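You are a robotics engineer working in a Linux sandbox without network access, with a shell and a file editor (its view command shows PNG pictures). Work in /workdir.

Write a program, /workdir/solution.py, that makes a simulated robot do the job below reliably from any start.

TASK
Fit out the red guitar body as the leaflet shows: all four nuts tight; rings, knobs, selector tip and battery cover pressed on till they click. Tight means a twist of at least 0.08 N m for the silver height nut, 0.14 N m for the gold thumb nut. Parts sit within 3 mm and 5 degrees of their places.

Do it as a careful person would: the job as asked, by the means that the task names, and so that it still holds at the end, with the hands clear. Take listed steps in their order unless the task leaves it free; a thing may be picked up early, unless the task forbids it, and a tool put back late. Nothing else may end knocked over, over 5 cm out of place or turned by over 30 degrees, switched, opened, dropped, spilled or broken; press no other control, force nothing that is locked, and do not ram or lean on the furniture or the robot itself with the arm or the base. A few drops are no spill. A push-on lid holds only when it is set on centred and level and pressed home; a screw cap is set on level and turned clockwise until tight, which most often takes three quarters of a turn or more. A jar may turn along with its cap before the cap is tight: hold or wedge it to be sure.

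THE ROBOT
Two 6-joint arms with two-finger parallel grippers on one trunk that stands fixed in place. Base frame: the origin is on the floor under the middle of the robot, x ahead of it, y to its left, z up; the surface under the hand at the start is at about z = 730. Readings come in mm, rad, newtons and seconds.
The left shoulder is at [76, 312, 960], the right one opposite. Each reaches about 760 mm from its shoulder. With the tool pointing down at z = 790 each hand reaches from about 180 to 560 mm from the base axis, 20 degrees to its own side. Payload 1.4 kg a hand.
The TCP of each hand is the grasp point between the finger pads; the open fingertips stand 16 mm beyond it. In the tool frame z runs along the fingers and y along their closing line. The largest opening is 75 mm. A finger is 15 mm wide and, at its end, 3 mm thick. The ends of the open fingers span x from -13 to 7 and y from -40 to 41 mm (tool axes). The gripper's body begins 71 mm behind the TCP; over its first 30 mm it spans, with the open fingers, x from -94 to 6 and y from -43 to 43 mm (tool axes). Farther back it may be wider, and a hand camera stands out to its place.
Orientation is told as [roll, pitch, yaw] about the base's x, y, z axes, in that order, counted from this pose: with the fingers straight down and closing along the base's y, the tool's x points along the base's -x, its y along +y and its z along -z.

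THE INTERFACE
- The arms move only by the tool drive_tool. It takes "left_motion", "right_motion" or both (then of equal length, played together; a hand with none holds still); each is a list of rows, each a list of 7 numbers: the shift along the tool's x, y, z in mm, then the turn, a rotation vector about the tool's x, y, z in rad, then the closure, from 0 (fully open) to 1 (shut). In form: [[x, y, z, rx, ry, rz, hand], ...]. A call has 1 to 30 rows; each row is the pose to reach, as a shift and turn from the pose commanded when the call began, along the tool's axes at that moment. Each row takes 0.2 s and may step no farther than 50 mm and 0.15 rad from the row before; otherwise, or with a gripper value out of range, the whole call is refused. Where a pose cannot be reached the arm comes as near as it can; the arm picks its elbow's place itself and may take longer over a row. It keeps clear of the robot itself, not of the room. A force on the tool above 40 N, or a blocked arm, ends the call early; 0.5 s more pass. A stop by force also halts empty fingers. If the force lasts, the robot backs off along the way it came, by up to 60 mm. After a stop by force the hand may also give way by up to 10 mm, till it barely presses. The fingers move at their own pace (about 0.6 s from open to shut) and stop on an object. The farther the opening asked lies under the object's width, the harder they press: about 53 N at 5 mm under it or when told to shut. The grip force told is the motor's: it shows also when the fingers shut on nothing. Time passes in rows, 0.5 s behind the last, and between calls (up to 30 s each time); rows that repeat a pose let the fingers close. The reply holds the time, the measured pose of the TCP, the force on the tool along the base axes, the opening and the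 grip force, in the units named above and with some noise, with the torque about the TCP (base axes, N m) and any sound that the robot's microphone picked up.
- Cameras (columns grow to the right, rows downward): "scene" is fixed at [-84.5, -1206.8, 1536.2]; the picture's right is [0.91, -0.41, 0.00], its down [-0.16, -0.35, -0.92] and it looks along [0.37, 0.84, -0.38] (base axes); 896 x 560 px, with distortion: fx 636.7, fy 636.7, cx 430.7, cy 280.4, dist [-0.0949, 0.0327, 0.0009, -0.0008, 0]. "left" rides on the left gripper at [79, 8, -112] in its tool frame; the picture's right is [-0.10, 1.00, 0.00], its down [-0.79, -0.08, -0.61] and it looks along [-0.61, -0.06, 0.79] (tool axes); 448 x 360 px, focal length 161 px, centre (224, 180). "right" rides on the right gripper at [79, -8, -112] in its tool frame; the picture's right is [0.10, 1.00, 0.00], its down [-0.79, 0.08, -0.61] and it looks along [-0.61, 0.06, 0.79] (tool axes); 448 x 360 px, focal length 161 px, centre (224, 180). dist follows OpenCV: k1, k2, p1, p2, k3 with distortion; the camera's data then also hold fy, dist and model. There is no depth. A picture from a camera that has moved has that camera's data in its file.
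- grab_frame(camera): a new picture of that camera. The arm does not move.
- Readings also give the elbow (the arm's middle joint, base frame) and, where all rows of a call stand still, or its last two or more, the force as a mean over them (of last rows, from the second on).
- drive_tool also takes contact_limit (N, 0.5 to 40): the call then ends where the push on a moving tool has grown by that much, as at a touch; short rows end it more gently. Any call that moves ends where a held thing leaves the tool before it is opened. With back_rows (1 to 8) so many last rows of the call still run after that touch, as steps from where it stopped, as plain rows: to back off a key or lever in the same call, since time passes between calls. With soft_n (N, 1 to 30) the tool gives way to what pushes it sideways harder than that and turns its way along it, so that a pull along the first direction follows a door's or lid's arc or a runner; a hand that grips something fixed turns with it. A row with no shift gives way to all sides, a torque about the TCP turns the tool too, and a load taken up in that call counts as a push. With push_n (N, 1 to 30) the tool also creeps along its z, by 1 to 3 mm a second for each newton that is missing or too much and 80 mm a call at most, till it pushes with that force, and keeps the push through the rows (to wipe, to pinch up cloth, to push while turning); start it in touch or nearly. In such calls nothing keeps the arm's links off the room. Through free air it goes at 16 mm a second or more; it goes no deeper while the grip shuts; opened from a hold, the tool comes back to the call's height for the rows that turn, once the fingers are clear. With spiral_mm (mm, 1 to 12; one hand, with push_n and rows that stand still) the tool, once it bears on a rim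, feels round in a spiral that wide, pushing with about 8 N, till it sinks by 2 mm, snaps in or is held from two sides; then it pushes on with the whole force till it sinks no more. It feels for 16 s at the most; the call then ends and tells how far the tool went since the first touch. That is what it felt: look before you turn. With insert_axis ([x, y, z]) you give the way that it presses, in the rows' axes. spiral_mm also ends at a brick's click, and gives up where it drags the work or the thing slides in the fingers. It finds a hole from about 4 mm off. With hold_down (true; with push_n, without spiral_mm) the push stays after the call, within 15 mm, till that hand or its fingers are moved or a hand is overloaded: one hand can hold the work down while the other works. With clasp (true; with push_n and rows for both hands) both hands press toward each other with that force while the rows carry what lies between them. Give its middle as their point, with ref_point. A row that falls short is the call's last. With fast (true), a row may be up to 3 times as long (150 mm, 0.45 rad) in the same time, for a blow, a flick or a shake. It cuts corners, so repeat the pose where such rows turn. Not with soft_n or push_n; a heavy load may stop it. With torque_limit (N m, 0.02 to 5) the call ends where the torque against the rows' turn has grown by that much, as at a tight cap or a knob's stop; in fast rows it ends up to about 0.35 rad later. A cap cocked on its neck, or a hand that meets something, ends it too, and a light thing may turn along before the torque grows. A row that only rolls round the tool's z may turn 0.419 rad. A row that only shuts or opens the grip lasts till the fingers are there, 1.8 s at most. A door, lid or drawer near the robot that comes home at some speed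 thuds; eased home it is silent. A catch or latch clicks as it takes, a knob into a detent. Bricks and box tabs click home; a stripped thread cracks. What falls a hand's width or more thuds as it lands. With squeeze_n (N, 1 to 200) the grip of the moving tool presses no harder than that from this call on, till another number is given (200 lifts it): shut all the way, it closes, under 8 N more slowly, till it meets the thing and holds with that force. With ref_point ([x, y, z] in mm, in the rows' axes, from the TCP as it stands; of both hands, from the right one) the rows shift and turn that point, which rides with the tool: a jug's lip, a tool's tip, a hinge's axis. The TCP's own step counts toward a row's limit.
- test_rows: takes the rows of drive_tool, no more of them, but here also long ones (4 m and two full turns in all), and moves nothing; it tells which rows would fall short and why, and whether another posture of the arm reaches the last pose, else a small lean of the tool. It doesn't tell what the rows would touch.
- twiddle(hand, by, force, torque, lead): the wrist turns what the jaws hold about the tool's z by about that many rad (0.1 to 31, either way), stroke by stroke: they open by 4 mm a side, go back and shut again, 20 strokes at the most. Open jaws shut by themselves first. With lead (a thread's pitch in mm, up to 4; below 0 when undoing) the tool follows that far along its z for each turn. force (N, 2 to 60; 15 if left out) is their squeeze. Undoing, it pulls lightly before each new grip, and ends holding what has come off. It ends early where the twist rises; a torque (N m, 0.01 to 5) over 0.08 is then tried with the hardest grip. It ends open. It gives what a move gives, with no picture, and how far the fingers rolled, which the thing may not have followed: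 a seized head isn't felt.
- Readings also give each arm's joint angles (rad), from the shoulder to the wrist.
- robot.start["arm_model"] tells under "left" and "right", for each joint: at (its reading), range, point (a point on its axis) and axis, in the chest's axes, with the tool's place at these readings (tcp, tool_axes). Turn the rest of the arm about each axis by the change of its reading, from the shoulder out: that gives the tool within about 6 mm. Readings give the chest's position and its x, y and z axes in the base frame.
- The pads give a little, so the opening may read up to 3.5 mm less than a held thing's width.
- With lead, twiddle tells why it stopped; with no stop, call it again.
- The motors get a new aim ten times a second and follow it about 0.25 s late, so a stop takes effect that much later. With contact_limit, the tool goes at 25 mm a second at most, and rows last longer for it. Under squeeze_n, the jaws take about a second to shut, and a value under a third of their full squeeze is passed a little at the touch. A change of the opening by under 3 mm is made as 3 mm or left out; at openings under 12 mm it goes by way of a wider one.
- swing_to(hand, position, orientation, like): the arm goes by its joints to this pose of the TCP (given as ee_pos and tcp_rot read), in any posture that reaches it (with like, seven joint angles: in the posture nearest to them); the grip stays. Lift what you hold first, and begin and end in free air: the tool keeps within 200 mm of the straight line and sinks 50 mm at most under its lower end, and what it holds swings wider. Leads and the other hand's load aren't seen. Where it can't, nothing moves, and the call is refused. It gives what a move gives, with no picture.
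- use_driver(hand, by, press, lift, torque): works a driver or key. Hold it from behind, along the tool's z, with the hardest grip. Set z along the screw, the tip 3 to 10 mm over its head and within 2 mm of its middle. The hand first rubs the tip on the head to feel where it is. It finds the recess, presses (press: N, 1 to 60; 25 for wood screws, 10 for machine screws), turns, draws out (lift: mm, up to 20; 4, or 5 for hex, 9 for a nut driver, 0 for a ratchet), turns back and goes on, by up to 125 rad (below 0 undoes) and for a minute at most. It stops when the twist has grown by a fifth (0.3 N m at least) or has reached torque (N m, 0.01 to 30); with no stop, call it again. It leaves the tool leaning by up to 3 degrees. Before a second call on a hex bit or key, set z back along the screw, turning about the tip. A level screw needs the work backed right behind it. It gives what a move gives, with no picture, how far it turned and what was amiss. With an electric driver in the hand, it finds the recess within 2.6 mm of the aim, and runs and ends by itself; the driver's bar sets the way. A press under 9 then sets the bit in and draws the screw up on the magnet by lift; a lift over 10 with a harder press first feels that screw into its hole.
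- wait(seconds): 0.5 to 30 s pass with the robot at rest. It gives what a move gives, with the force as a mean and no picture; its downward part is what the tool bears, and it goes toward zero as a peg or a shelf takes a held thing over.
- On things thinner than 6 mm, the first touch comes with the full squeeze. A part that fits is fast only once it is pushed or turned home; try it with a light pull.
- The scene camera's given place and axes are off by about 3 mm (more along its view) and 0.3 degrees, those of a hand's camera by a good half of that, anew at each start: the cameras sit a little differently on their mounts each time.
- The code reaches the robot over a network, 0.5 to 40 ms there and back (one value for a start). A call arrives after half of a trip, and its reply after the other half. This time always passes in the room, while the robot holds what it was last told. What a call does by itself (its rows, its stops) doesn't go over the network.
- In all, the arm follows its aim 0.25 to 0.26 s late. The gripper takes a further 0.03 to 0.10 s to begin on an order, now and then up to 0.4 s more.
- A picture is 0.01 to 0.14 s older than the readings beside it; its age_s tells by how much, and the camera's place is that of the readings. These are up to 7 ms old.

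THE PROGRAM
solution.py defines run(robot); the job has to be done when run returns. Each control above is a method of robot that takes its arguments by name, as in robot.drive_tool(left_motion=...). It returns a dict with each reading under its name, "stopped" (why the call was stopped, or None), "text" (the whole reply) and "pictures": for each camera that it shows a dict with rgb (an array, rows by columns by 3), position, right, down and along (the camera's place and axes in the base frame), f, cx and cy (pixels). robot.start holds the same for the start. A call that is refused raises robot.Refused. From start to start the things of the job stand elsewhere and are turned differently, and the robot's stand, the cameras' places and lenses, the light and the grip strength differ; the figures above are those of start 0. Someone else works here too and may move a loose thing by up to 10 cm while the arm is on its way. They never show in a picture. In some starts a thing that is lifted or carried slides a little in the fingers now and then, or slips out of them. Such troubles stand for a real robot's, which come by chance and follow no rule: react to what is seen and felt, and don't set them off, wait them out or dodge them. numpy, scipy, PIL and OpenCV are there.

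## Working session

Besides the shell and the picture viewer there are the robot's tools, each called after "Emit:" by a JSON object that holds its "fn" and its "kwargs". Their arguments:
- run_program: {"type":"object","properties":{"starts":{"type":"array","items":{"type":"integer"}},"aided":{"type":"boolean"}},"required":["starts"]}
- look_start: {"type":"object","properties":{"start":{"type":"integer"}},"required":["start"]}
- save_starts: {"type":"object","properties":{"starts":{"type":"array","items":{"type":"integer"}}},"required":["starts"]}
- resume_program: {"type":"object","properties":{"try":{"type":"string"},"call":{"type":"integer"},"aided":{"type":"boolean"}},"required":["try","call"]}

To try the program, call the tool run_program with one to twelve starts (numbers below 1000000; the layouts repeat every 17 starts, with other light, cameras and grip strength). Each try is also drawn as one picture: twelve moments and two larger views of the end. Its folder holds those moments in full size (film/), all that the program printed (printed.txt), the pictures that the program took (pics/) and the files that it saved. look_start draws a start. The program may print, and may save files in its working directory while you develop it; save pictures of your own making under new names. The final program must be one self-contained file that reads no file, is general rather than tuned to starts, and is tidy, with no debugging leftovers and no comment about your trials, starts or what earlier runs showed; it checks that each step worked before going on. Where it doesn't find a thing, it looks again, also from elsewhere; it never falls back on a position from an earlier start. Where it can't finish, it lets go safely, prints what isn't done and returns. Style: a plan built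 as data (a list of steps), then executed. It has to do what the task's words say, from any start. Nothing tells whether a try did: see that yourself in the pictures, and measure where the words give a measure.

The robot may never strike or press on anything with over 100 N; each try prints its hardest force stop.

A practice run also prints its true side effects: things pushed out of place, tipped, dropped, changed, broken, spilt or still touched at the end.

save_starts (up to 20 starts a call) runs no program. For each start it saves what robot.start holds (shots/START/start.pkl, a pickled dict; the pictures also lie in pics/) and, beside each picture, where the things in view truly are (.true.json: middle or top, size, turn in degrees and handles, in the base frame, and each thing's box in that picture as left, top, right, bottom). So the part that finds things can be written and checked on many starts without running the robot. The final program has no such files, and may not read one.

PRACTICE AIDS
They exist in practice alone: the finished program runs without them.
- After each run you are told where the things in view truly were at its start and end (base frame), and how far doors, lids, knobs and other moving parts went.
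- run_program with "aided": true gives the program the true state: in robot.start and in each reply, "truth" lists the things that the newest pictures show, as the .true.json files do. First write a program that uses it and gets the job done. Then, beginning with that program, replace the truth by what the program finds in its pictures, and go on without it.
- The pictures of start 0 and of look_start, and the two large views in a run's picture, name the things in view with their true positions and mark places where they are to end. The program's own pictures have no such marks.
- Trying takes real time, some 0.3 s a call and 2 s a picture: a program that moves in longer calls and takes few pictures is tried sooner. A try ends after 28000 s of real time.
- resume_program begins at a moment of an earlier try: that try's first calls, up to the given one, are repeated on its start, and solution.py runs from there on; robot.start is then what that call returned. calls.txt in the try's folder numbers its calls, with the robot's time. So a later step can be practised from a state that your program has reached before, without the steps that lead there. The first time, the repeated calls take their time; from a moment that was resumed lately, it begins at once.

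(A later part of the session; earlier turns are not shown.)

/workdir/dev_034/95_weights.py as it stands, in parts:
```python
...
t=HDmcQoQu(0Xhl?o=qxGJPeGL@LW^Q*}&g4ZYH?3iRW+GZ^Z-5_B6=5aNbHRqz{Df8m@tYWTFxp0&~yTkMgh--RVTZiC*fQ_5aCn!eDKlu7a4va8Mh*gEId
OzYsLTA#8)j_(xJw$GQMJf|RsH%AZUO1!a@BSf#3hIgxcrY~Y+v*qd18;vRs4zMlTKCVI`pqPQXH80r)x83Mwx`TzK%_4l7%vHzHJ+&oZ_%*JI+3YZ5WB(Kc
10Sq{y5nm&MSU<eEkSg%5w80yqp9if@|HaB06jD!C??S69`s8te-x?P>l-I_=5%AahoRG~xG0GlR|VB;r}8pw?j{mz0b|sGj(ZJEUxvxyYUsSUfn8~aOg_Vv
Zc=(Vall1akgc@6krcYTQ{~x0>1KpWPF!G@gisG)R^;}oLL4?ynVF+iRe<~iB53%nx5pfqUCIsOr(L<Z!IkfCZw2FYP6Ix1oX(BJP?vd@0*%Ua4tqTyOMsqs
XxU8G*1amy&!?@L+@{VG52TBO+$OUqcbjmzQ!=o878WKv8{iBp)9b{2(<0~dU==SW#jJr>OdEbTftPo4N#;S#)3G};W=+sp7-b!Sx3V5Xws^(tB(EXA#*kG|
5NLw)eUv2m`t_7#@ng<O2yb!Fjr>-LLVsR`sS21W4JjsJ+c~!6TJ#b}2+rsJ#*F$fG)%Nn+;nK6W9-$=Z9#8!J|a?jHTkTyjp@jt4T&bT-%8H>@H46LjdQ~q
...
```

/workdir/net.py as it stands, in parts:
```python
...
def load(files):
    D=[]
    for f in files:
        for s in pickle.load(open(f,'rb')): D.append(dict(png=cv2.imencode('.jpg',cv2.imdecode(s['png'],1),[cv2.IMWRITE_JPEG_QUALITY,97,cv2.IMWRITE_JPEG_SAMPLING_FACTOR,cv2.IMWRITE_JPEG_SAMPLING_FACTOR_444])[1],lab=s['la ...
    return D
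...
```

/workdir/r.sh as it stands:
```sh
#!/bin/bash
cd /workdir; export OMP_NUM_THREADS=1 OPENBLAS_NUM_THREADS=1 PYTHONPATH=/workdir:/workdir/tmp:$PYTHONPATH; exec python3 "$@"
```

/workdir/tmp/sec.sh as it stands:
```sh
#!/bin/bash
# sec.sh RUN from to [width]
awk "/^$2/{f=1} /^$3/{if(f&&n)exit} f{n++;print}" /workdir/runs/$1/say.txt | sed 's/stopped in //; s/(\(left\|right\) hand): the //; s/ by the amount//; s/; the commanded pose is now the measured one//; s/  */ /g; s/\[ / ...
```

View /workdir/tmp/a.png

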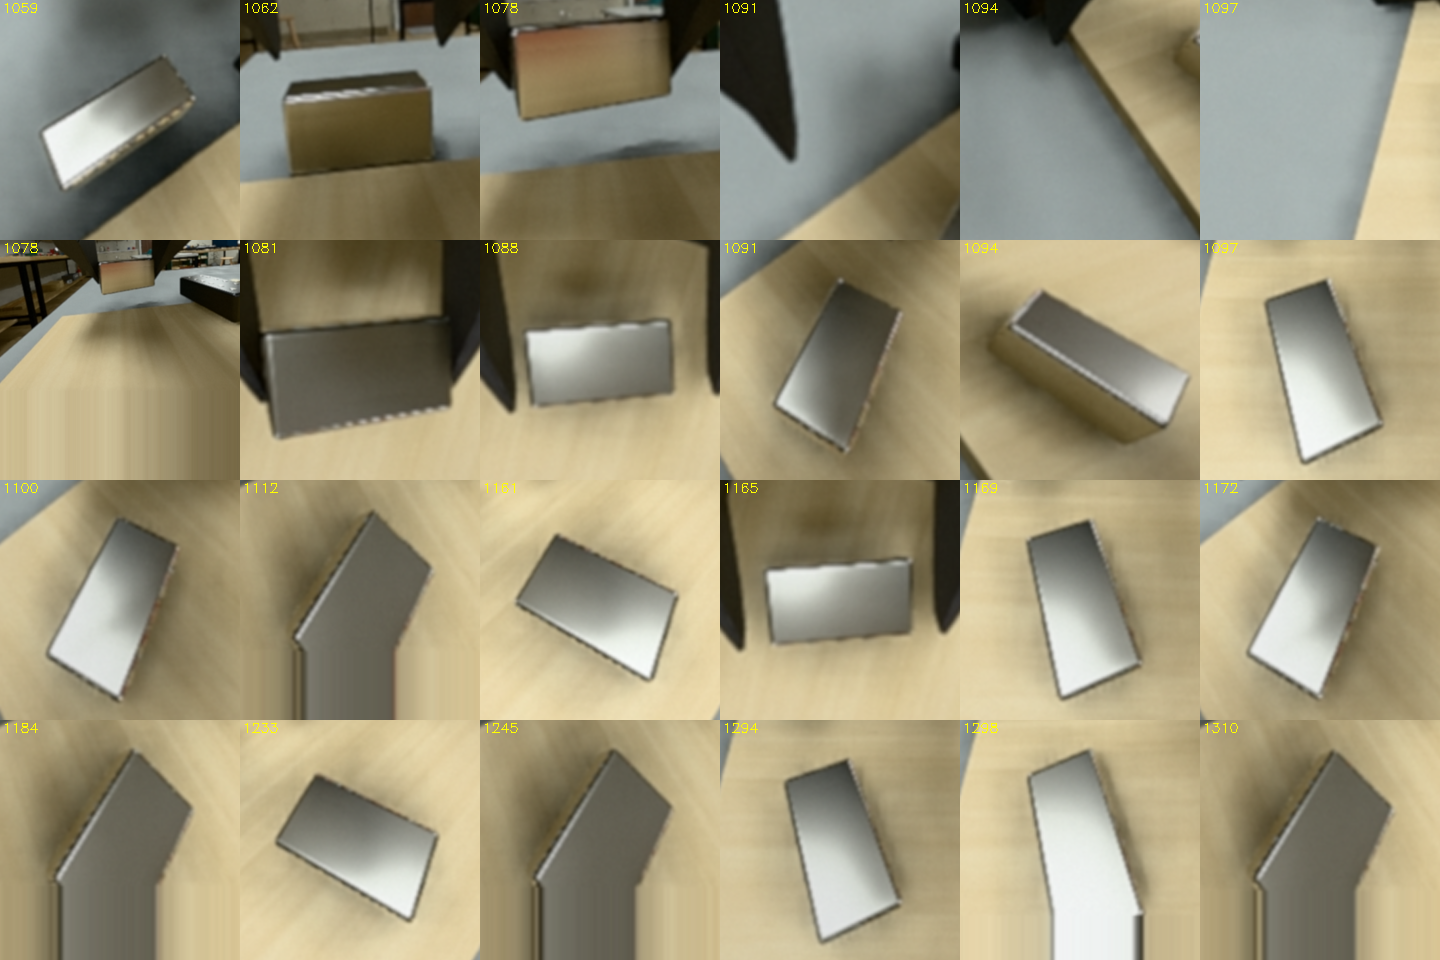

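```bash
cd /workdir && ls runs | grep -E "_start(7|24|41|58|75|92|109|126|143|160|177)$"; for r in 031_start143 032_start160 029_start126 030_start126; do [ -d runs/$r ] && { echo == $r; tmp/sec.sh $r "^silver pickup" "^black pickup" 120 | grep "seen\|load\|put\|TROU" | head -8; }; done; cat label6.py; cat net.py | head -120; sed -n '/def pickup_shape/,/^def /p' dev/20_shapes.py
```

```text
008_start7
010_start7
022_start7
023_start75
025_start92
026_start75
026_start92
027_start92
028_start109
029_start126
030_start126
031_start143
032_start160
== 031_start143
 seen [0.16] [0.8] [-450.6 -103.5 -29.3] T90 err [2.1 0.6 -0.3] trueT 90
 seen [0.17, 0.05] [0.8, 0.74] [-450.6 -103.5 -29.3] T90 err [2. 0.6 -0.3] trueT 90
 load 0.73 found 63/66 value -0.16 gain -0.01 moved 1.4 err [1.4 0.1 -1.5] trueT 89
 put at [-348. -114. -36.] tilt 61 slant 6 lift 0.0 miss [0.6 -1. -1. ]
 seen [1.26] [0.76] [-350.1 -116.6 -23. ] T0 err [-0.4 -0.5 0. ] trueT 0
 seen [1.25, 0.82] [0.76, 0.61] [-350.1 -116.8 -23. ] T0 err [-0.5 -0.7 0. ] trueT 0
 load 0.67 found 97/99 value 0.71 gain -0.00 moved 1.0 err [-0.7 -0.4 -0.7] trueT 1
 load 0.68 found 102/105 value 0.44 gain 0.05 moved 0.9 err [-2.9 -2.5 0.1] trueT 1
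== 032_start160
 seen [0.3] [0.74] [-452.3 -103.8 -29.3] T90 err [0.3 0.3 -0.3] trueT 90
 seen [0.27, -0.41] [0.73, 0.53] [-452.1 -104.5 -29.3] T90 err [0.5 -0.4 -0.3] trueT 90
 load 0.55 found 88/100 value -0.58 gain 0.05 moved 1.6 err [-0.9 -0.2 0.4] trueT 90
 put at [-348. -114. -36.] tilt 46 slant 0 lift 0.0 miss [-1.5 -0.1 0.2]
 seen [0.07] [0.68] [-350. -113.4 -23.4] T180 err [-0.3 0.7 -0.4] trueT 180
 seen [0.04, -0.22] [0.68, 0.59] [-349.4 -113.7 -23.4] T180 err [0.2 0.4 -0.4] trueT 180
 load 0.66 found 75/62 value 0.16 gain 0.00 moved 2.4 err [0.5 0.3 -1.2] trueT 180
 put at [-348. -114. -36.] tilt 48 slant -0 lift 0.0 miss [1.4 -0.5 0.4]
== 029_start126
== 030_start126
 seen [0.05] [0.84] [-452. -104.5 -29.3] T90 err [0.6 -0.4 -0.3] trueT 90
 seen [-0.07, 0.37] [0.72, 0.67] [-453.1 -104.8 -29.3] T90 err [-0.5 -0.7 -0.3] trueT 90
 seen [0.05, 0.18, -0.08] [0.85, 0.49, 0.82] [-452.3 -104.8 -29.3] T90 err [0.4 -0.7 -0.3] trueT 90
 seen [0.41, -0.26, 0.65] [0.69, 0.59, 0.64] [-453.7 -104.4 -29.3] T90 err [-1.1 -0.3 -0.3] trueT 90
 seen [-0.24] [0.72] [-452.4 -105.2 -29.3] T90 err [0.3 -1.1 -0.3] trueT 90
 seen [-0.15] [0.68] [-452.9 -105.2 -29.3] T90 err [-0.2 -1.1 -0.3] trueT 90
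 seen [0.03] [0.83] [-452.2 -104. -29.3] T90 err [0.4 0.1 -0.3] trueT 90
 seen [-0.24] [0.71] [-454. -104. -29.3] T90 err [-1.4 0.1 -0.3] trueT 90
"per-pixel labels for every picture of logged aided runs: label4.py RUN... -> data/set_RUN.pkl"
from label3 import *
SHIFT=frame([1.35,.9,0]); POSES=pickle.load(open('/workdir/data/poses.pkl','rb'))
for k in POSES:
    if k[0]==7 and 'knob' in k[1] and k[6]>80: POSES[k]=POSES[k]@frame(R=rot(np.pi*X))
def true_pose(t,L):
    "pose in the est. frame, and whether the lean's direction is known"
    T=SHIFT@pose_of(t,L); k=canon(POSES,key(L,t))
    if (t['tilt'] or 0)<4 or t['tilt']>176: return T,True
    if POSES.get(k) is not None: return frame(T[:3,3],POSES[k][:3,:3]),True
    return T,False
HOLES=np.zeros((300,400),np.uint8)
for sh in POCKETS.values(): cv2.fillPoly(HOLES,[(sh.edges[:,:2]+[200,150]).round().astype(np.int32)],1)
def render(v,parts,unsure):
    cls=np.zeros(v.size[::-1],np.uint8); up=cls.copy(); depth=np.full(cls.shape,np.inf)
    for kind,T in parts:
        c=cast(v,kind.shape,T)
        if c is None: continue
        box,d,p=c
        for sh,S in [*v.screens[:2],(BODY,np.eye(4)),(SLAB,np.eye(4))]:
            _,e,hit=cast(v,sh,S,box)
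            if sh is BODY: e=np.where(HOLES[np.clip(hit[...,1]+150,0,299).astype(int),np.clip(hit[...,0]+200,0,399).astype(int)]>0,np.inf,e)
            d=np.where(e<d-(0 if sh in FINGERS.values() else 1.5),np.inf,d)
        m=d<depth[box]; depth[box][m]=d[m]; cls[box][m]=ORDER.index(kind)+1
        cls[box][m&(cast(v,*v.screens[2],box)[1]<d)]=255
        z=abs(p[...,2])/kind.top if kind.two_sided else (p[...,2]-kind.bottom)/(kind.top-kind.bottom)
        up[box][m]=(np.clip(z,0,1)*255)[m]
    for kind,T in unsure:
        uv,d=v.project(T[:3,3]); r=np.linalg.norm(kind.corners,axis=1).max()*v.f/d*(1+.5*np.linalg.norm(uv-v.centre)/v.f)
        if d>15 and r<300 and abs(uv).max()<2000: cls[(cv2.circle(np.zeros_like(cls),tuple(uv.astype(int).tolist()),int(r+2),1,-1)>0)&(cls==0)]=255
    return cls,up
def label(run,every=1):
    L=int(run.split('start')[1])%17; d=readlog(run); G=geos(d); out=[]; kept=[]; todo=[]; last={}; width={}; low=0; pose={}; snaps=d.get('geos',[])
    pics=[e for e in d['log'] if e['call']=='grab_frame']; examined={n for e in d['log'] if e.get('tag')=='examine' for n,_,_ in e['views']}
    for e in pics[::-1]:
        for name in NAMES:
            ts=[t for t in things(e) if t['name']==name]
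            last[name]=(ts+[t for t in last.get(name,[]) if all(np.linalg.norm(np.subtract(t['centre'],u['centre']))>8 for u in ts)])[:COUNT[NAMES[name]]]
    for at,e in enumerate(d['log']):
        while snaps and (snaps[0][0]<at or at==0):
            if at: snaps=snaps[1:]
            if snaps:
                for side in G: G[side].__dict__.update(snaps[0][1][side])
            if not at: break
        for side in G:
            if 'reply' in e and side+'_width' in e['reply']: width[side]=e['reply'][side+'_width']; pose[side]=read_pose(e['reply'],side)
        if e['call']!='grab_frame' or e['args']['camera'] not in G: continue
        side=e['args']['camera']; g=G[side]
        if len(g.errors)==17: g.errors=np.r_[g.errors,0,0,0]; g.cov=np.pad(g.cov,(0,3))
        pass; pic=picture(e); parts=[]; unsure=[]; open_=[]
        q=g.chain.inverse(pose[side]); T=g.tool(q)
        for name,kind in NAMES.items():
            ts=[t for t in things(e) if t['name']==name]
            last[name]=(ts+[t for t in last[name] if all(np.linalg.norm(np.subtract(t['centre'],u['centre']))>8 for u in ts)])[:COUNT[kind]]
            for i,t in enumerate(last[name]):
                P,known=true_pose(t,L)
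                (parts if known and i<len(ts) else unsure).append((kind,P))
                if not known and i<len(ts): open_.append((kind,P,t))
        if any(np.linalg.norm(twist_to(T,K)*[1,1,1,80,80,80])<14 for K in kept[-40:]): continue
        cam=T@g.mount; odd=any(np.linalg.norm(P[:3,3]-cam[:3,3])<300 and angle(P[:3,3]-cam[:3,3],cam[:3,2])<.85 and np.linalg.norm(P[:3,3]-T[:3,3])>60 for _,P,_ in open_)
        if e['n'] not in examined and RANDOM.random()>(.8 if odd else .12): continue
        v=View(pic,T@g.mount,[(sh,T@l) for sh,l in hand_pieces(width.get(side,75))]); v.tool=T; own=list(v.screens)
        model=[(s,np.eye(4)) for s in POCKETS.values()]+BOARD_MARKS+[(k.shape,P) for k,P in parts if P[2,3]<-15 and P[2,2]>.998]
        v.screens+=[(k.shape,P) for k,P in parts+unsure if P[2,3]>=-15]
        r=fit([v],model,np.eye(4),g.doubt(q,0)+spread(1,.002),(5,3,2)); v.screens=own
        if r.score<.42: low+=1; continue
        v.move(inv(r.pose)); kept.append(T)
        for i,(kind,P) in enumerate(parts):
            if np.linalg.norm(P[:3,3]-v.eye)<220:
                f=fit([v],kind.shape,P,spread(.5,[.02,.02,.01]),(3,2),screens=[(BODY,np.eye(4))]+[(k.shape,Q) for k,Q in parts if Q is not P and np.linalg.norm(Q[:3,3]-P[:3,3])<60])
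                if f.score>.5: parts[i]=(kind,f.pose)
        todo.append((v,parts,unsure,open_,pic,e,side,width.get(side,75)))
    groups={}
    for v,_,_,open_,*_ in todo:
        for kind,P,t in open_:
            if v.shows(P[None,:3,3],15,FIXTURES)[0]: groups.setdefault(canon(groups,key(L,t)),(kind,t,[]))[2].append(v)
    solved={}
    for k,(kind,t,vs) in groups.items():
        p=(SHIFT@pose_of(t,L))[:3,3]; vs=[v for v in sorted(vs,key=lambda v:np.linalg.norm(v.eye-p))[:5] if np.linalg.norm(v.eye-p)<300]
        if len(vs)<2 or kind.plain: continue
        rs=[fit(vs,kind.shape,SHIFT@pose_of(t,L,phi),spread(.7,.08),(3,2)) for phi in np.arange(24)*np.pi/12]
        r=max(rs,key=lambda r:r.score); other=max([o.score for o in rs if o.pose[:2,2]@r.pose[:2,2]<0],default=0)
        print('\n  ',k,len(vs),'%.2f/%.2f'%(r.score,other),end='')
        if r.score>.42 and r.score>other+.05: solved[k]=r.pose
    for v,parts,unsure,open_,pic,e,side,w in todo:
        for kind,P,t in open_:
            k=canon(solved,key(L,t))
            if k in solved: unsure=[u for u in unsure if u[1] is not P]; parts.append((kind,solved[k]))
        cls,up=render(v,parts,unsure)
        uv=[v.project(P[:3,3])[0] for kind,P in parts if v.shows(P[None,:3,3],-3)[0]]
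        c=cls[::2,::2]; p=np.dstack([1-v.labels[...,-2],v.labels[...,:-2]]); wrong=cv2.erode(((c<255)&(p.argmax(2)!=c)).astype(np.uint8),np.ones((2,2))).sum()
        out.append(dict(weight=float(1+min(wrong/25,4)),png=cv2.imencode('.jpg',pic['rgb'],[cv2.IMWRITE_JPEG_QUALITY,98,cv2.IMWRITE_JPEG_SAMPLING_FACTOR,cv2.IMWRITE_JPEG_SAMPLING_FACTOR_444])[1],lab=cv2.imencode('.png',np.dstack([cls,up,up*0]))[1],spots=np.array(uv).reshape(-1,2),parts=[(k.name,P) for k,P in parts],camera=v.pose,tool=v.tool,width=w,f=pic['f'],cx=pic['cx'],cy=pic['cy'],n=e['n']))
    pickle.dump(out[::every],open('data/set_'+run.split('/')[-1]+'.pkl','wb')); print(run[5:],len(out),'low',low,'w %.1f'%np.mean([o['weight'] for o in out]),end='; ',flush=True)
if __name__=='__main__':
    for run in sys.argv[1:]: label(run,int(os.environ.get('EVERY',1)))
"a small U-shaped net in numpy, and its training: net.py OUT steps [init] [holdout]"
import os; os.environ['OMP_NUM_THREADS']=os.environ['OPENBLAS_NUM_THREADS']='1'
import numpy as np, cv2, pickle, glob, sys, time, gc
from scipy.linalg.blas import sgemm
cv2.setNumThreads(1)
WIDTHS=(20,32,40,40); NC=14; f4=np.float32
def shapes():
    a,b,c,d=WIDTHS
    return [(9,12,a),(9,a,a), (1,4*a,b),(9,b,b),(9,b,b), (1,4*b,c),(9,c,c),(9,c,c), (1,4*c,d),(9,d,d), (1,d,c),(1,c,b),(9,b,b),(1,b,a),(9,a,a),(1,a,NC+1)]
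def init(rng):
    P=[]
    for i,(k,m,n) in enumerate(shapes()):
        g=.35 if (k==9 and i>0) or i in(10,11,13,15) else 1
        P+=[(rng.standard_normal((k,m,n))*g*(2/(k*m))**.5).astype(f4),np.zeros(n,f4)]
    P[-1][0]=3; return P
def s2d(x):
    N,H,W,C=x.shape; return x.reshape(N,H//2,2,W//2,2,C).transpose(0,1,3,2,4,5).reshape(N,H//2,W//2,4*C)
def d2s(x):
    N,H,W,C=x.shape; return x.reshape(N,H,W,2,2,C//4).transpose(0,1,3,2,4,5).reshape(N,2*H,2*W,C//4)
def pad(x):
    N,H,W,C=x.shape; o=np.zeros((N,H+2,W+2,C),f4); o[:,1:-1,1:-1]=x; return o
class Tape:
    def __init__(s,P): s.P,s.G,s.i=P,[None]*len(P),0
    def conv(s,x,relu=True):
        i=s.i; s.i+=2; W,b=s.P[i:i+2]; N,H,Wd,C=x.shape; n=W.shape[2]
        if len(W)==1:
            xf=x.reshape(-1,C); y=(xf@W[0]).reshape(N,H,Wd,n); y+=b
        else:
            xf=pad(x).reshape(-1,C); o=np.zeros((len(xf),n),f4); m=Wd+3; M=len(xf)-2*m; offs=[r*(Wd+2)+c for r in range(3) for c in range(3)]
            for k,off in enumerate(offs): sgemm(1.,W[k].T,xf[off:off+M].T,1.,o[m:m+M].T,overwrite_c=1)
            y=o.reshape(N,H+2,Wd+2,n)[:,1:-1,1:-1]+b
        if relu: np.maximum(y,0,out=y)
        def back(g):
            if relu: g=g*(y>0)
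            gf=g.reshape(-1,n); s.G[i+1]=np.ones(len(gf),f4)@gf
            if len(W)==1: s.G[i]=(xf.T@gf)[None]; return (gf@W[0].T).reshape(x.shape)
            gp=pad(g).reshape(-1,n)[m:m+M]; s.G[i]=np.stack([xf[off:off+M].T@gp for off in offs])
            if i==0: return None
            dx=np.zeros_like(xf)
            for k,off in enumerate(offs): sgemm(1.,W[k].T,gp.T,1.,dx[off:off+M].T,trans_a=1,overwrite_c=1)
            return dx.reshape(N,H+2,Wd+2,C)[:,1:-1,1:-1]
        return y,back
    def run(s,x):
        backs=[]; skips=[]; sg={}
        def res(x):
            y,b=s.conv(x); backs.append(lambda g:g+b(g)); return x+y
        for level,n in enumerate((1,2,2,1)):
            x,b=s.conv(s2d(x)); backs.append((lambda g,b=b,level=level:d2s(b(g))+sg[level-1]) if level else b)
            for _ in range(n): x=res(x)
            skips.append(x)
        for level,n in ((2,0),(1,1),(0,1)):
            y,b=s.conv(x,False); N,H,W,C=y.shape
            x=(skips[level].reshape(N,H,2,W,2,C)+y[:,:,None,:,None]).reshape(N,2*H,2*W,C)
            def up(g,b=b,level=level,sh=(N,H,2,W,2,C)):
                sg[level]=g; g=g.reshape(sh); return b(g[:,:,0,:,0]+g[:,:,0,:,1]+g[:,:,1,:,0]+g[:,:,1,:,1])
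            backs.append(up)
            for _ in range(n): x=res(x)
        y,b=s.conv(x,False); backs.append(b); s.backs=backs; return y
    def backward(s,g):
        for b in s.backs[::-1]: g=b(g)
        s.backs=None; return s.G
def prep(rgb): return np.sqrt(rgb.astype(f4)/255)*4-2.4
def predict(P,rgb):
    T=Tape(P); y=T.run(prep(cv2.copyMakeBorder(rgb,0,-rgb.shape[0]%16,0,0,cv2.BORDER_REPLICATE))[None])[0,:rgb.shape[0]//2]; T.backs=None
    e=np.exp(y[...,:NC]-y[...,:NC].max(-1,keepdims=True)); return e/e.sum(-1,keepdims=True),y[...,NC]
def load(files):
    D=[]
    for f in files:
        for s in pickle.load(open(f,'rb')): D.append(dict(png=cv2.imencode('.jpg',cv2.imdecode(s['png'],1),[cv2.IMWRITE_JPEG_QUALITY,97,cv2.IMWRITE_JPEG_SAMPLING_FACTOR,cv2.IMWRITE_JPEG_SAMPLING_FACTOR_444])[1],lab=s['lab'],spots=s['spots'],hard=[],w=s.get('weight',1.)))
    return D
S=80
def crops(rng,s,n):
    im=cv2.imdecode(s['png'],1); lab=cv2.imdecode(s['lab'],1); out=[]
    for _ in range(n):
        u=rng.random()
        c=s['hard'][rng.integers(len(s['hard']))]+rng.normal(0,8,2) if u<.2 and len(s['hard']) else s['spots'][rng.integers(len(s['spots']))]+rng.normal(0,14,2) if u<.8 and len(s['spots']) else rng.random(2)*[448,360]
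        a=rng.uniform(0,2*np.pi) if rng.random()<.5 else rng.normal(0,.3); k=np.exp(rng.uniform(-.35,.3)); A=k*np.array([[np.cos(a),-np.sin(a)],[np.sin(a),np.cos(a)]])@(np.eye(2)+rng.normal(0,.05,(2,2)))*[rng.choice([-1,1]),1]
        t=c-A@np.array([(S-1)/2]*2)
        x=cv2.warpAffine(im,np.c_[A,t],(S,S),flags=cv2.INTER_CUBIC|cv2.WARP_INVERSE_MAP,borderMode=cv2.BORDER_REPLICATE).astype(f4)/255
        y=cv2.warpAffine(lab,np.c_[2*A,t+A@[.5,.5]],(S//2,S//2),flags=cv2.INTER_NEAREST|cv2.WARP_INVERSE_MAP,borderValue=(255,0,0))
        if rng.random()<.4: x=cv2.GaussianBlur(x,(0,0),rng.uniform(.4,1.1))
        elif rng.random()<.3: x=x+rng.uniform(0,1)*(x-cv2.GaussianBlur(x,(0,0),1))
        g=x.mean(-1,keepdims=True); x=np.clip(g+(x-g)*f4(np.exp(rng.normal(0,.12))),0,1)**f4(np.exp(rng.normal(0,.12)))*np.exp(rng.normal(0,.17)+rng.normal(0,.05,3)).astype(f4)
        x=x+rng.standard_normal(x.shape,f4)*f4(rng.uniform(0,.015))
        out.append((prep(np.clip(x,0,1)*255),y))
    return out
def score(P,D,mine=False):
    I=np.zeros(NC); U=np.zeros(NC)
    for s in D:
        p,h=predict(P,cv2.imdecode(s['png'],1)); lab=cv2.imdecode(s['lab'],1)[::2,::2,0]; c=p.argmax(-1); ok=lab<255
        gc.collect(0)
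        I+=np.bincount(lab[ok&(c==lab)],minlength=NC); U+=np.bincount(lab[ok],minlength=NC)+np.bincount(c[ok&(c!=lab)],minlength=NC)
        if mine: s['hard']=np.argwhere(cv2.erode((ok&(c!=lab)).astype(np.uint8),np.ones((2,2))))[:,::-1]*2.
    return (I/np.maximum(U,1)).round(2)
if __name__=='__main__':
    out,steps=sys.argv[1],int(sys.argv[2]); rng=np.random.default_rng(); files=sorted(glob.glob('data/set_*'))
    P=pickle.load(open(sys.argv[3],'rb')) if len(sys.argv)>3 and sys.argv[3]!='-' else init(rng); held=sys.argv[4].split(',') if len(sys.argv)>4 else []
    V=load([f for f in files if any(h in f for h in held)]); D=load([f for f in files if not any(h in f for h in held)]); w=np.array([s['w'] for s in D]); w/=w.sum()
    M=[0*p for p in P]; Q=[0*p for p in P]; t0=time.time(); run=0; pool=[]; peak=float(os.environ.get('LR',2.5e-3))
    for it in range(1,steps+1):
        if len(pool)<200:
            for i in rng.choice(len(D),40,p=w): pool+=crops(rng,D[i],6)
            pool=[pool[i] for i in rng.permutation(len(pool))]
        B,pool=pool[:16],pool[16:]; x=np.stack([b[0] for b in B]); lab=np.stack([b[1] for b in B]); c=lab[...,0]; ok=c<255; fg=ok&(c>0)
        T=Tape(P); y=T.run(x); z=y[...,:NC]; e=np.exp(z-z.max(-1,keepdims=True)); p=e/(e@np.ones(NC,f4))[...,None]
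        hot=np.eye(256,NC,dtype=f4)[c]; wt=(ok+fg*.5).astype(f4)/c.size; g=np.empty_like(y); g[...,:NC]=(p-hot)*wt[...,None]
        d=y[...,NC]-lab[...,1]/f4(255); g[...,NC]=np.clip(d*8,-1,1)*fg*(1/c.size)
        run=.995*run+.005*float((-np.log((p*hot).sum(-1)+1e-6)*wt).sum()); G=T.backward(g)
        n=sum(float((a*a).sum()) for a in G)**.5; k=f4(min(1,.5/n)); lr=peak*min(it/500,1)*(.01+.99*.5*(1+np.cos(np.pi*it/steps)))
        for a,m,q,gr in zip(P,M,Q,G):
            gr=gr*k; m*=.9; m+=.1*gr; q*=.99; q+=.01*gr*gr; a*=f4(1-lr*.02); a-=f4(lr*(1-.99**it)**.5/(1-.9**it))*m/(np.sqrt(q)+1e-8)
        if it%50==0: gc.collect()
        if it%5000==0 or it in(100,1000,steps):
            if it>=5000: score(P,[D[i] for i in rng.permutation(len(D))[:600]],True)
            print(it,'%.0fs loss %.4f up %.3f'%(time.time()-t0,run,np.abs(d[fg]).mean()),score(P,V[::2]) if V else '',flush=True); pickle.dump(P,open(out,'wb'))
def pickup_shape():
    side = rectangle(37.3, 69.1, corner=2)
    shape = Shape().solid((side, -11), (side, 11.6), (rectangle(35.3, 67.1, corner=1), 12.6))
    shape.prism(rectangle(34, 66), -13, -11, weight=0).mark(rectangle(36.3, 68.1), 12.7, weight=0.5)
    for x in (-9, 9):
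        for y in (np.arange(6) - 2.5) * 10.2:
            shape.mark(circle(2.5, x, y, 6), 13.6, weight=0.6)
    return shape


def bar_shape(width, length, half, y, bore):
```

```bash
cd /workdir && ls data | tr '\n' ' ' | cut -c1-3000; echo; cat > tmp/q1.py <<'EOF'
import pickle,glob,numpy as np
np.set_printoptions(precision=2,suppress=True)
P=pickle.load(open('/workdir/data/poses.pkl','rb'))
for k,T in P.items():
    if 'pickup' in k[1] and 'ring' not in k[1] and 'selector' not in k[1] and k[6]>30: print(k, None if T is None else T[:3,2])
for f in sorted(glob.glob('/workdir/data/set_*')):
    try: L=int(f.split('start')[1].split('.')[0])%17
    except: continue
    if L!=7: continue
    D=pickle.load(open(f,'rb')); S={}
    for s in D:
        for n,T in s['parts']:
            if n=='silver pickup': S.setdefault((tuple((T[:3,3]/10).round().astype(int)),tuple(T[:3,2].round(0))),[]).append(1)
    print(f[-20:],{k:len(v) for k,v in S.items() if k[1][2]<.9})
EOF
python3 tmp/q1.py | sed 's/np.int64//g;s/np.float64//g' | cut -c1-250
```

```text
009_start0.pkl 010_start1.pkl 010_start10.pkl 010_start2.pkl 010_start3.pkl 010_start5.pkl 010_start6.pkl 010_start7.pkl 010_start8.pkl 017_start19.pkl 017_start20.pkl 017_start21.pkl 017_start25.pkl 017_start26.pkl 017_start27.pkl 017_start28.pkl 017_start29.pkl 017_start30.pkl 017_start31.pkl 017_start32.pkl 017_start33.pkl base_cases.pkl ex2_030.pkl ex2_031.pkl ex2_032.pkl ex2_flat.pkl ex2_lean.pkl ex_028_start101.pkl ex_028_start109.pkl ex_028_start111.pkl ex_028_start85.pkl ex_028_start86.pkl ex_028_start87.pkl ex_028_start88.pkl ex_028_start90.pkl ex_028_start91.pkl ex_028_start95.pkl ex_028_start97.pkl ex_028_start99.pkl gf_a.pkl gf_b.pkl net1.pkl net1_30k.pkl net2.pkl net2_75k.pkl net3.pkl net34.pkl net345.pkl net4.pkl net5.pkl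 net6.pkl plate_cases.pkl poses.pkl set_009_start0.pkl set_010_start1.pkl set_010_start10.pkl set_010_start2.pkl set_010_start3.pkl set_010_start5.pkl set_010_start6.pkl set_010_start7.pkl set_010_start8.pkl set_017_start19.pkl set_017_start20.pkl set_017_start21.pkl set_017_start25.pkl set_017_start26.pkl set_017_start27.pkl set_017_start28.pkl set_017_start29.pkl set_017_start30.pkl set_017_start31.pkl set_017_start32.pkl set_017_start33.pkl set_018_start43.pkl set_018_start46.pkl set_018_start48.pkl set_018_start49.pkl set_018_start50.pkl set_021_start51.pkl set_021_start63.pkl set_023_start64.pkl set_023_start71.pkl set_023_start75.pkl set_025_start92.pkl set_025_start94.pkl set_028_start101.pkl set_028_start109.pkl set_028_start111.pkl set_028_start85.pkl set_028_start86.pkl set_028_start87.pkl set_028_start88.pkl set_028_start90.pkl set_028_start91.pkl set_028_start95.pkl set_028_start97.pkl set_028_start99.pkl set_030_start119.pkl set_030_start120.pkl set_030_start121.pkl set_030_start122.pkl set_030_start124.pkl set_030_start125.pkl set_030_start126.pkl set_030_start127.pkl set_030_start128.pkl set_030_start129.pkl set_030_start130.pkl set_030_start131.pkl set_031_start137.pkl set_031_start138.pkl set_031_start139.pkl set_031_start140.pkl set_031_start143.pkl set_031_start144.pkl set_031_start145.pkl set_031_start146.pkl set_031_start149.pkl set_031_start150.pkl set_031_start151.pkl set_031_start152.pkl set_032_start153.pkl set_032_start156.pkl set_032_start157.pkl set_032_start158.pkl set_032_start159.pkl set_032_start160.pkl set_032_start161.pkl set_032_start162.pkl set_032_start164.pkl set_032_start165.pkl set_032_start166.pkl set_032_start174.pkl w3.py w34.py w4.py w5.py w_old.py 

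(7, 'silver guitar pickup', 462, 446, 749, 90, 90) [-1.   -0.01 -0.03]
a/set_010_start7.pkl {(((-45), (-10), (-3)), ((-1.0), (-0.0), (-0.0))): 56}
/set_023_start75.pkl {(((-45), (-10), (-3)), ((-1.0), (-0.0), (-0.0))): 150, (((-45), (-11), (-3)), ((-1.0), (-0.0), (-0.0))): 2}
/set_025_start92.pkl {(((-45), (-10), (-3)), ((-1.0), (-0.0), (-0.0))): 12}
set_028_start109.pkl {(((-45), (-10), (-3)), ((-1.0), (-0.0), (-0.0))): 54, (((-45), (-11), (-3)), ((-1.0), (-0.0), (0.0))): 1}
set_030_start126.pkl {(((-45), (-10), (-3)), ((-1.0), (-0.0), (-0.0))): 31}
set_031_start143.pkl {(((-45), (-10), (-3)), ((-1.0), (-0.0), (-0.0))): 27}
set_032_start160.pkl {(((-45), (-10), (-3)), ((-1.0), (-0.0), (-0.0))): 27, (((-35), (-11), (-2)), ((0.0), (-0.0), (-1.0))): 2}
```

```bash
cd /workdir && (./r.sh label6.py runs/035_start194 runs/035_start193 runs/035_start195 runs/035_start198 > tmp/label035.txt 2>&1 &) ; tmp/sec.sh 035_start193 "^control plate" "^battery cover" 150 | grep -v "^ miss" | head -90; tmp/sec.sh 035_start195 "^knob" "^zzz" 150 | head -90
```

```text
control plate t 2925 call 1298 real 2049 cpu 189
 seen [0.91] [0.8] [310.1 161.9 -25.2] T12 err [-1.2 3. -1.2] trueT 13
 plan 13.6 take 2.3 onward 3.4 stops 76
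 seen [0.9, 0.37] [0.81, 0.82] [310. 159.3 -23.4] T13 err [-1.3 0.4 0.6] trueT 13
 plan 13.5 take 2.2 onward 3.4 stops 76
 right tilt 40 final False opening 48 miss [0.8 0.2 1.6]
 width 29.2 of 30.0
 load 0.68 found 58/58 value 0.32 gain -0.00 moved 0.8 err [-0.5 -0.6 1. ] trueT 14
 put at [-240. -102. -36.] tilt 53 slant 0 lift 0.0 miss [1. -0.5 0. ]
 seen [1.08] [0.76] [-240.1 -103.1 -19.5] T0 err [-0.5 -1. 0.5] trueT 0
 plan 4.5 take 1.0 onward 3.4 stops 0
 seen [1.06, 1.18] [0.76, 0.74] [-239.7 -103.6 -19.5] T0 err [-0. -1.5 0.5] trueT 0
 left tilt 0 final True opening 48 miss [-0.7 -0.1 -1.8]
 width 29.2 of 30.0
 load 0.74 found 97/96 value 1.04 gain 0.01 moved 1.1 err [0.8 -0.8 -0.5] trueT 0
 fitting at tilt 1 lift 4.5
 load 0.77 found 101/100 value 1.16 gain 0.01 moved 0.5 err [4.4 1.2 -0.8] trueT 1
 load 0.74 found 97/97 value 1.14 gain 0.01 moved 0.5 err [5.4 0.9 -1.6] trueT 0
 dab 0 aim [0. 0.] top 14.5 landed [0.2 -0.6 12.5] now [-0.1 -0.1 12.3]
 load 0.73 found 97/99 value 1.15 gain 0.01 moved 0.2 err [5.4 1.4 -0.6] trueT 1
 dab 1 aim [-0.5 0.2] top 14.5 landed [-0.7 -0.6 12.7] now [-0.8 0.2 12.5]
 load 0.73 found 95/98 value 1.16 gain 0.02 moved 0.1 err [6. 1.6 -1.4] trueT 1
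 dab 2 aim [0.2 0.8] top 14.5 landed [-0.4 -1. 12.6] now [-0.6 -0.5 12.4]
 load 0.73 found 96/99 value 1.16 gain 0.02 moved 0.1 err [6.3 1.6 -0.6] trueT 1
 dab 3 aim [0.5 0.8] top 14.5 landed [0.2 -0.5 12.3] now [-0.1 0.6 11.9]
 load 0.74 found 97/99 value 1.15 gain 0.02 moved 0.1 err [5.9 1.5 -1.2] trueT 2
 dab 4 aim [0. 1.] top 14.5 landed [-0.5 0.6 12.2] now [-1. 0.5 11.8]
 load 0.73 found 96/96 value 1.14 gain 0.01 moved 0.2 err [5.8 1.5 -1.4] trueT 2
 dab 5 aim [1.5 0.2] top 14.5 landed [0.3 -0.8 12.1] now [-0.3 -0.2 11.7]
 load 0.72 found 95/95 value 1.11 gain 0.01 moved 0.2 err [6.3 1.2 -0.8] trueT 2
 dab 6 aim [1.5 0.5] top 14.5 landed [1.9 0.3 12.3] now [0.9 0.5 12.1]
 load 0.72 found 94/96 value 1.11 gain 0.02 moved 0.1 err [6.1 1. -0.8] trueT 1
 dab 7 aim [-2. 0.2] top 14.5 landed [-2.1 -0.4 12.5] now [-2.7 -0.3 12.3]
 load 0.72 found 95/96 value 1.09 gain 0.02 moved 0.1 err [6.2 1.8 -1. ] trueT 1
 dab 8 aim [0.5 1.2] top 14.5 landed [-0.1 -0.7 12.1] now [-0.3 -0.1 11.7]
 load 0.71 found 94/94 value 1.10 gain 0.02 moved 0.1 err [6.2 1.8 -1.3] trueT 2
 dab 9 aim [0.5 1.2] top 14.5 landed [-0.3 -0.4 12.6] now [-0.7 0.2 12.3]
 load 0.73 found 96/96 value 1.12 gain 0.02 moved 0.1 err [6.2 1.2 -1. ] trueT 2
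 dab 10 aim [0.5 1.2] top 14.5 landed [0.4 -0.3 12.4] now [-0.4 0. 11.8]
 load 0.72 found 95/96 value 1.12 gain 0.02 moved 0.1 err [6.3 1.3 -1.1] trueT 2
 dab 11 aim [0.5 1.2] top 14.5 landed [0.4 -0.4 12. ] now [0.5 0.1 11.7]
 load 0.72 found 95/97 value 1.11 gain 0.02 moved 0.1 err [6.2 1.6 -0.6] trueT 2
 dab 12 aim [0.5 1.5] top 14.5 landed [0.6 0.1 12.2] now [0.1 0.4 11.8]
 load 0.74 found 97/99 value 1.09 gain 0.02 moved 0.7 err [6.1 1.2 -1.1] trueT 2
 dab 13 aim [-1.8 1. ] top 14.5 landed [-1.2 -0. 12.8] now [-1.3 0.1 12.3]
 load 0.77 found 102/103 value 1.13 gain 0.01 moved 0.4 err [6.4 1.5 -0.4] trueT 1
 dab 14 aim [0.2 1.5] top 14.5 landed [0.3 0.9 12.6] now [0.8 1. 12.4]
 load 0.76 found 101/103 value 1.12 gain 0.02 moved 0.1 err [6.1 0.9 -1.2] trueT 1
 dab 15 aim [2.5 -0.8] top 14.5 landed [2.1 -1.1 12.8] now [1.4 -0.8 12.1]
 load 0.76 found 101/103 value 1.13 gain 0.01 moved 0.1 err [6. 1.2 -1.3] trueT 1
 dab 16 aim [-2. 1.] top 14.5 landed [-1.5 0. 12.8] now [-1.8 -0.1 12.4]
 load 0.76 found 100/102 value 1.11 gain 0.02 moved 0.1 err [6.1 1.2 -1.1] trueT 1
 dab 17 aim [-1.5 1.5] top 14.5 landed [-0.9 1.1 12.8] now [-1.2 1.1 12.6]
 load 0.77 found 101/103 value 1.11 gain 0.02 moved 0.1 err [6. 1.2 -1.2] trueT 1
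 dab 18 aim [-3.2 0.5] top 14.5 landed [-3. 0.1 12.3] now [-2.9 0. 12.2]
 load 0.77 found 101/104 value 1.11 gain 0.01 moved 0.4 err [6.8 1.1 -0.5] trueT 1
 dab 19 aim [3. 0.] top 14.5 landed [2.3 -1. 12.7] now [1.7 -0.6 12.6]
 load 0.79 found 104/106 value 1.12 gain 0.01 moved 0.1 err [6.3 1.7 -0.8] trueT 1
 dab 20 aim [1.2 1.5] top 14.5 landed [2.1 1. 12.7] now [1.8 1.2 12.4]
 load 0.79 found 104/107 value 1.13 gain 0.01 moved 0.1 err [5.7 1.5 -0.8] trueT 1
 dab 21 aim [0.5 2. ] top 14.5 landed [0.2 1.3 12.5] now [-0.1 1. 12.3]
 TROUBLE the control plate did not go in | 
 load 0.74 found 97/100 value 0.76 gain 0.01 moved 0.5 err [-0.6 -1. -1.2] trueT 1
 put at [-240. -102. -36.] tilt 3 slant 0 lift 0.0 miss [-0.4 -1.1 0.9]
 seen [1.21] [0.78] [-241.1 -102.8 -19.5] T0 err [-1.4 -0.7 0.5] trueT 0
 plan 7.5 take 1.0 onward 6.2 stops 0
 seen [1.19, 1.19] [0.78, 0.77] [-240. -102.9 -19.5] T0 err [-0.4 -0.8 0.5] trueT 0
 left tilt 22 final True opening 48 miss [-0.8 -0. 2. ]
 width 29.2 of 30.0
 load 0.78 found 98/89 value 0.58 gain -0.01 moved 0.2 err [-0.1 -0.9 0.2] trueT 0
 fitting at tilt 23 lift 2.9
 load 0.82 found 103/102 value 0.45 gain 0.01 moved 0.1 err [1.7 1.1 -0.8] trueT 1
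 load 0.82 found 103/98 value 0.69 gain -0.00 moved 0.1 err [1.8 1.3 -0.5] trueT 1
 dab 0 aim [0. 0.] top 14.5 landed [-0.3 -0.6 12.2] now [-1.4 0.7 6.2]
 sink left -1.1 z 17.2 F [-2.8, 1.1, -1.2] w 29.2
 inspect 0.86/0.88 found 107/97 like 1.35 off [1.2 -0.5 -0.8 0. 0.1 -0.2] true [-96.7 -85.1 2. ] yaw -90.0 T 0
knob t 3512 call 1526 real 2674 cpu 336
 seen [1.5] [0.76] [398. -97.2 -27.5] T0 err [-0.4 -0.1 0.5] trueT 0
 plan 9.1 take 1.1 onward 1.6 stops 63
 seen [1.3, 1.39] [0.75, 0.89] [398.8 -97.3 -27.5] T0 err [0.5 -0.2 0.5] trueT 0
 right tilt 30 final True opening 39 miss [-0.8 -1.3 -1.2]
 width 19.2 of 21.0
 load 0.89 found 64/65 value 1.09 gain 0.01 moved 0.4 err [0.5 -1.3 -0.4] trueT 1
 fitting at tilt 31 lift 0.0
 load 0.74 found 54/25 value 0.16 gain -0.05 moved 0.4 err [0.4 -7.3 1.6] trueT 1
 base 0.71 [-94.1 -82.9 1.8]
 load 0.78 found 57/59 value 0.13 gain -0.00 moved 0.2 err [0.5 -7.2 1.2] trueT 1
 base 0.69 [-94.7 -82.6 1.3]
 dab 0 aim [0. 0.] top 12.0 landed [-1.8 -0.2 14.3] now [-2.4 0.2 14.5]
 load 0.75 found 55/55 value 0.19 gain 0.01 moved 0.4 err [0.3 -7.3 1.6] trueT 1
 base 0.69 [-94.5 -83. 1.3]
 dab 1 aim [0.2 0. ] top 14.0 landed [-1.4 1.7 13.8] now [-2.4 1.3 13.9]
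 load 0.68 found 51/53 value -0.17 gain 0.02 moved 0.5 err [0.1 -8.1 2.2] trueT 0
 base 0.73 [-94.8 -82.6 1.2]
 dab 2 aim [0.2 -0.2] top 14.0 landed [-1. 0.1 14.6] now [-2. 0.3 15.2]
 load 0.73 found 54/55 value 0.11 gain 0.01 moved 0.4 err [0.4 -7.3 1.6] trueT 1
 base 0.73 [-94.7 -82.8 1.1]
 dab 3 aim [0.8 -0.5] top 15.2 landed [-0.1 0. 14.2] now [-1. -0.2 14. ]
 load 0.76 found 57/56 value 0.18 gain 0.03 moved 0.3 err [0.2 -7.6 2.4] trueT 0
 base 0.71 [-94.5 -83.1 1.2]
 dab 4 aim [1. -1.] top 15.2 landed [0.3 -1.1 13.9] now [-0.6 -0.1 14.1]
 load 0.71 found 52/58 value 0.14 gain 0.01 moved 0.3 err [0.1 -7.6 1.4] trueT 1
 base 0.72 [-94.7 -82.8 1.2]
 dab 5 aim [1.2 -0.2] top 15.2 landed [0.9 -2. 14.4] now [-0.4 -2. 14.2]
 load 0.72 found 53/14 value 0.10 gain -0.09 moved 0.2 err [0.3 -7.6 1.6] trueT 1
 base 0.72 [-94.7 -82.9 1.1]
 dab 6 aim [1. 0.2] top 15.2 landed [-0.4 1.1 14.8] now [-0.2 1.7 14.8]
 load 0.76 found 56/55 value 0.17 gain 0.00 moved 0.3 err [0.6 -7.4 2.1] trueT 0
 base 0.70 [-94.6 -83. 1.2]
 dab 7 aim [1.5 -0.2] top 15.2 landed [0.7 0.3 14.5] now [0.5 0.2 14.1]
 load 0.74 found 54/56 value 0.09 gain 0.02 moved 0.3 err [0.7 -7.4 2. ] trueT 0
 base 0.70 [-94.6 -82.9 1.3]
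 dab 8 aim [2. -1.] top 15.2 landed [2.8 -1.7 14.6] now [2.2 -1.4 14.6]
 load 0.75 found 55/55 value 0.11 gain 0.00 moved 0.4 err [0.1 -7.7 1.6] trueT 1
 base 0.70 [-94.6 -82.9 1.3]
 dab 9 aim [1.8 -0.5] top 15.2 landed [1.9 -0.7 17.4] now [3.8 -3.4 14.2]
 load 0.77 found 57/59 value 0.12 gain 0.00 moved 0.3 err [-1.7 -7.8 1. ] trueT 1
 base 0.70 [-95.2 -82.9 1.6]
 dab 10 aim [-2.5 2.2] top 15.2 landed [-2.4 1.4 13.6] now [-3.4 1.2 13.6]
 load 0.75 found 56/60 value 0.14 gain 0.02 moved 0.7 err [0.1 -8. 1.8] trueT 0
 base 0.71 [-94.7 -82.9 1.2]
 dab 11 aim [1. 1.] top 15.2 landed [0.3 1.2 15.3] now [-0.7 0.7 15.3]
 load 0.76 found 56/52 value 0.02 gain -0.00 moved 0.4 err [-0.1 -7.3 1.6] trueT 2
 base 0.71 [-94.5 -83.1 1.3]
 dab 12 aim [-0.5 -1.5] top 15.3 landed [-0.2 -1.5 14.2] now [-2.1 -0.5 13.6]
 load 0.81 found 60/63 value 0.38 gain 0.01 moved 0.2 err [-0.3 -7.8 2.6] trueT 0
 base 0.71 [-94.5 -83.1 1.3]
 dab 13 aim [-3. 3.] top 15.3 landed [-3.9 3. 14.2] now [-4.7 3.4 14.4]
 load 0.78 found 58/14 value -0.13 gain -0.06 moved 0.2 err [0.3 -7.5 2. ] trueT 1
 base 0.71 [-94.2 -83.2 1.1]
 dab 14 aim [1.8 0.2] top 15.3 landed [0.9 0.7 14.6] now [0.7 1. 14.6]
 load 0.75 found 57/15 value 0.24 gain -0.05 moved 0.2 err [0.2 -7.7 1.8] trueT 1
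 base 0.72 [-94.6 -82.9 1.3]
 dab 15 aim [2.8 -3. ] top 15.3 landed [4.4 -3.4 8.3] now [4.4 -3.4 8.3]
 press 14 z 25.1 F [-3.6, -3.3, 9.5] w 19.2 strain [0. 10. 5.9 12.5 -0. -0.1]
 heard: snap
 press 20 z 23.7 F [3.3, 1.8, 17.0] w 19.2 strain [0.1 13.9 7.7 12.5 0.2 -0.1]
 eased z 25.4 F [3.9, 3.5, 0.2] w 19.2
knob t 3856 call 1665 real 2935 cpu 356
 seen [1.31] [0.83] [239.1 164.9 -39.5] T0 err [-2.2 1. 0.5] trueT 0
 plan 12.4 take 3.5 onward 1.4 stops 63
 seen [0.98, 0.65] [0.81, 0.67] [240.7 165.1 -39.5] T0 err [-0.6 1.2 0.5] trueT 0
 right tilt 45 final False opening 39 miss [1.2 2.4 0.2]
 width 19.2 of 21.0
 load 0.78 found 57/16 value -0.57 gain -0.10 moved 1.3 err [0.5 1. -0.3] trueT 0
 put at [-84. -156. -36.] tilt 44 slant 0 lift 0.0 miss [0.6 -0.2 0. ]
 seen [1.56] [0.81] [-80.4 -155.4 -27.5] T0 err [-1.8 0.7 0.5] trueT 0
 plan 2.6 take 1.2 onward 1.4 stops 0
 seen [1.44, 0.98] [0.82, 0.83] [-80.1 -156. -27.5] T0 err [-1.4 0.1 0.5] trueT 0
 left tilt 0 final True opening 39 miss [0.5 1.2 0.3]
 width 19.6 of 21.0
 load 0.83 found 75/76 value 1.02 gain -0.01 moved 0.4 err [-1.6 -1.2 -0.4] trueT 0
 fitting at tilt 0 lift 0.0
 load 0.67 found 60/61 value 0.54 gain 0.00 moved 0.2 err [-2.7 -6.9 0.6] trueT 1
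 base 0.70 [-93.2 -83.7 1.6]
 load 0.68 found 61/61 value 0.57 gain 0.00 moved 0.2 err [-2.8 -6.8 0.1] trueT 1
 base 0.79 [-93.5 -83.9 1.9]
 dab 0 aim [0. 0.] top 12.0 landed [0.7 0.3 12.3] now [-0.5 -1. 3.4]
 press 14 z 26.6 F [-4.1, 0.7, 10.6] w 19.6 strain [0.1 7.5 4.1 -1. 4.4 0.3]
 heard: snap
 press 20 z 26.1 F [0.3, 0.3, 15.5] w 19.6 strain [0.1 10.7 5.8 -1.6 6.1 0.4]
 eased z 25.2 F [1.9, -0.4, 1.1] w 19.6
end t 3976 call 1719 real 3002 cpu 370
```

```bash
cd /workdir; ls runs | grep -E "_start(4|21|38|55|72|89|106|123|140|157|174|191)$"; ls shots/4 shots/4/pics 2>/dev/null; python3 - <<'EOF'
import json,glob
for f in glob.glob('/workdir/shots/4/pics/*.true.json'):
    d=json.load(open(f)); d=d if isinstance(d,list) else d.get('things',d)
    print(f[-20:],[(t['name'],t.get('centre'),t.get('yaw'),t.get('tilt')) for t in d if 'bridge' in t['name'] or 'body' in t['name'] or 'board' in t['name']])
EOF
```

```text
004_start4
007_start4
013_start4
014_start4
015_start4
017_start21
031_start140
032_start157
032_start174
033_start4
shots/4:
pics
start.pkl

shots/4/pics:
000_left.json
000_left.png
000_left.true.json
000_right.json
000_right.png
000_right.true.json
000_scene.json
000_scene.png
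000_scene.true.json
/000_scene.true.json [('silver guitar bridge', [724.0, 11.0, 735.0], -3.0, 0)]
/000_right.true.json [('silver guitar bridge', [724.0, 11.0, 735.0], -3.0, 0)]
s/000_left.true.json [('silver guitar bridge', [724.0, 11.0, 735.0], -3.0, 0)]
```

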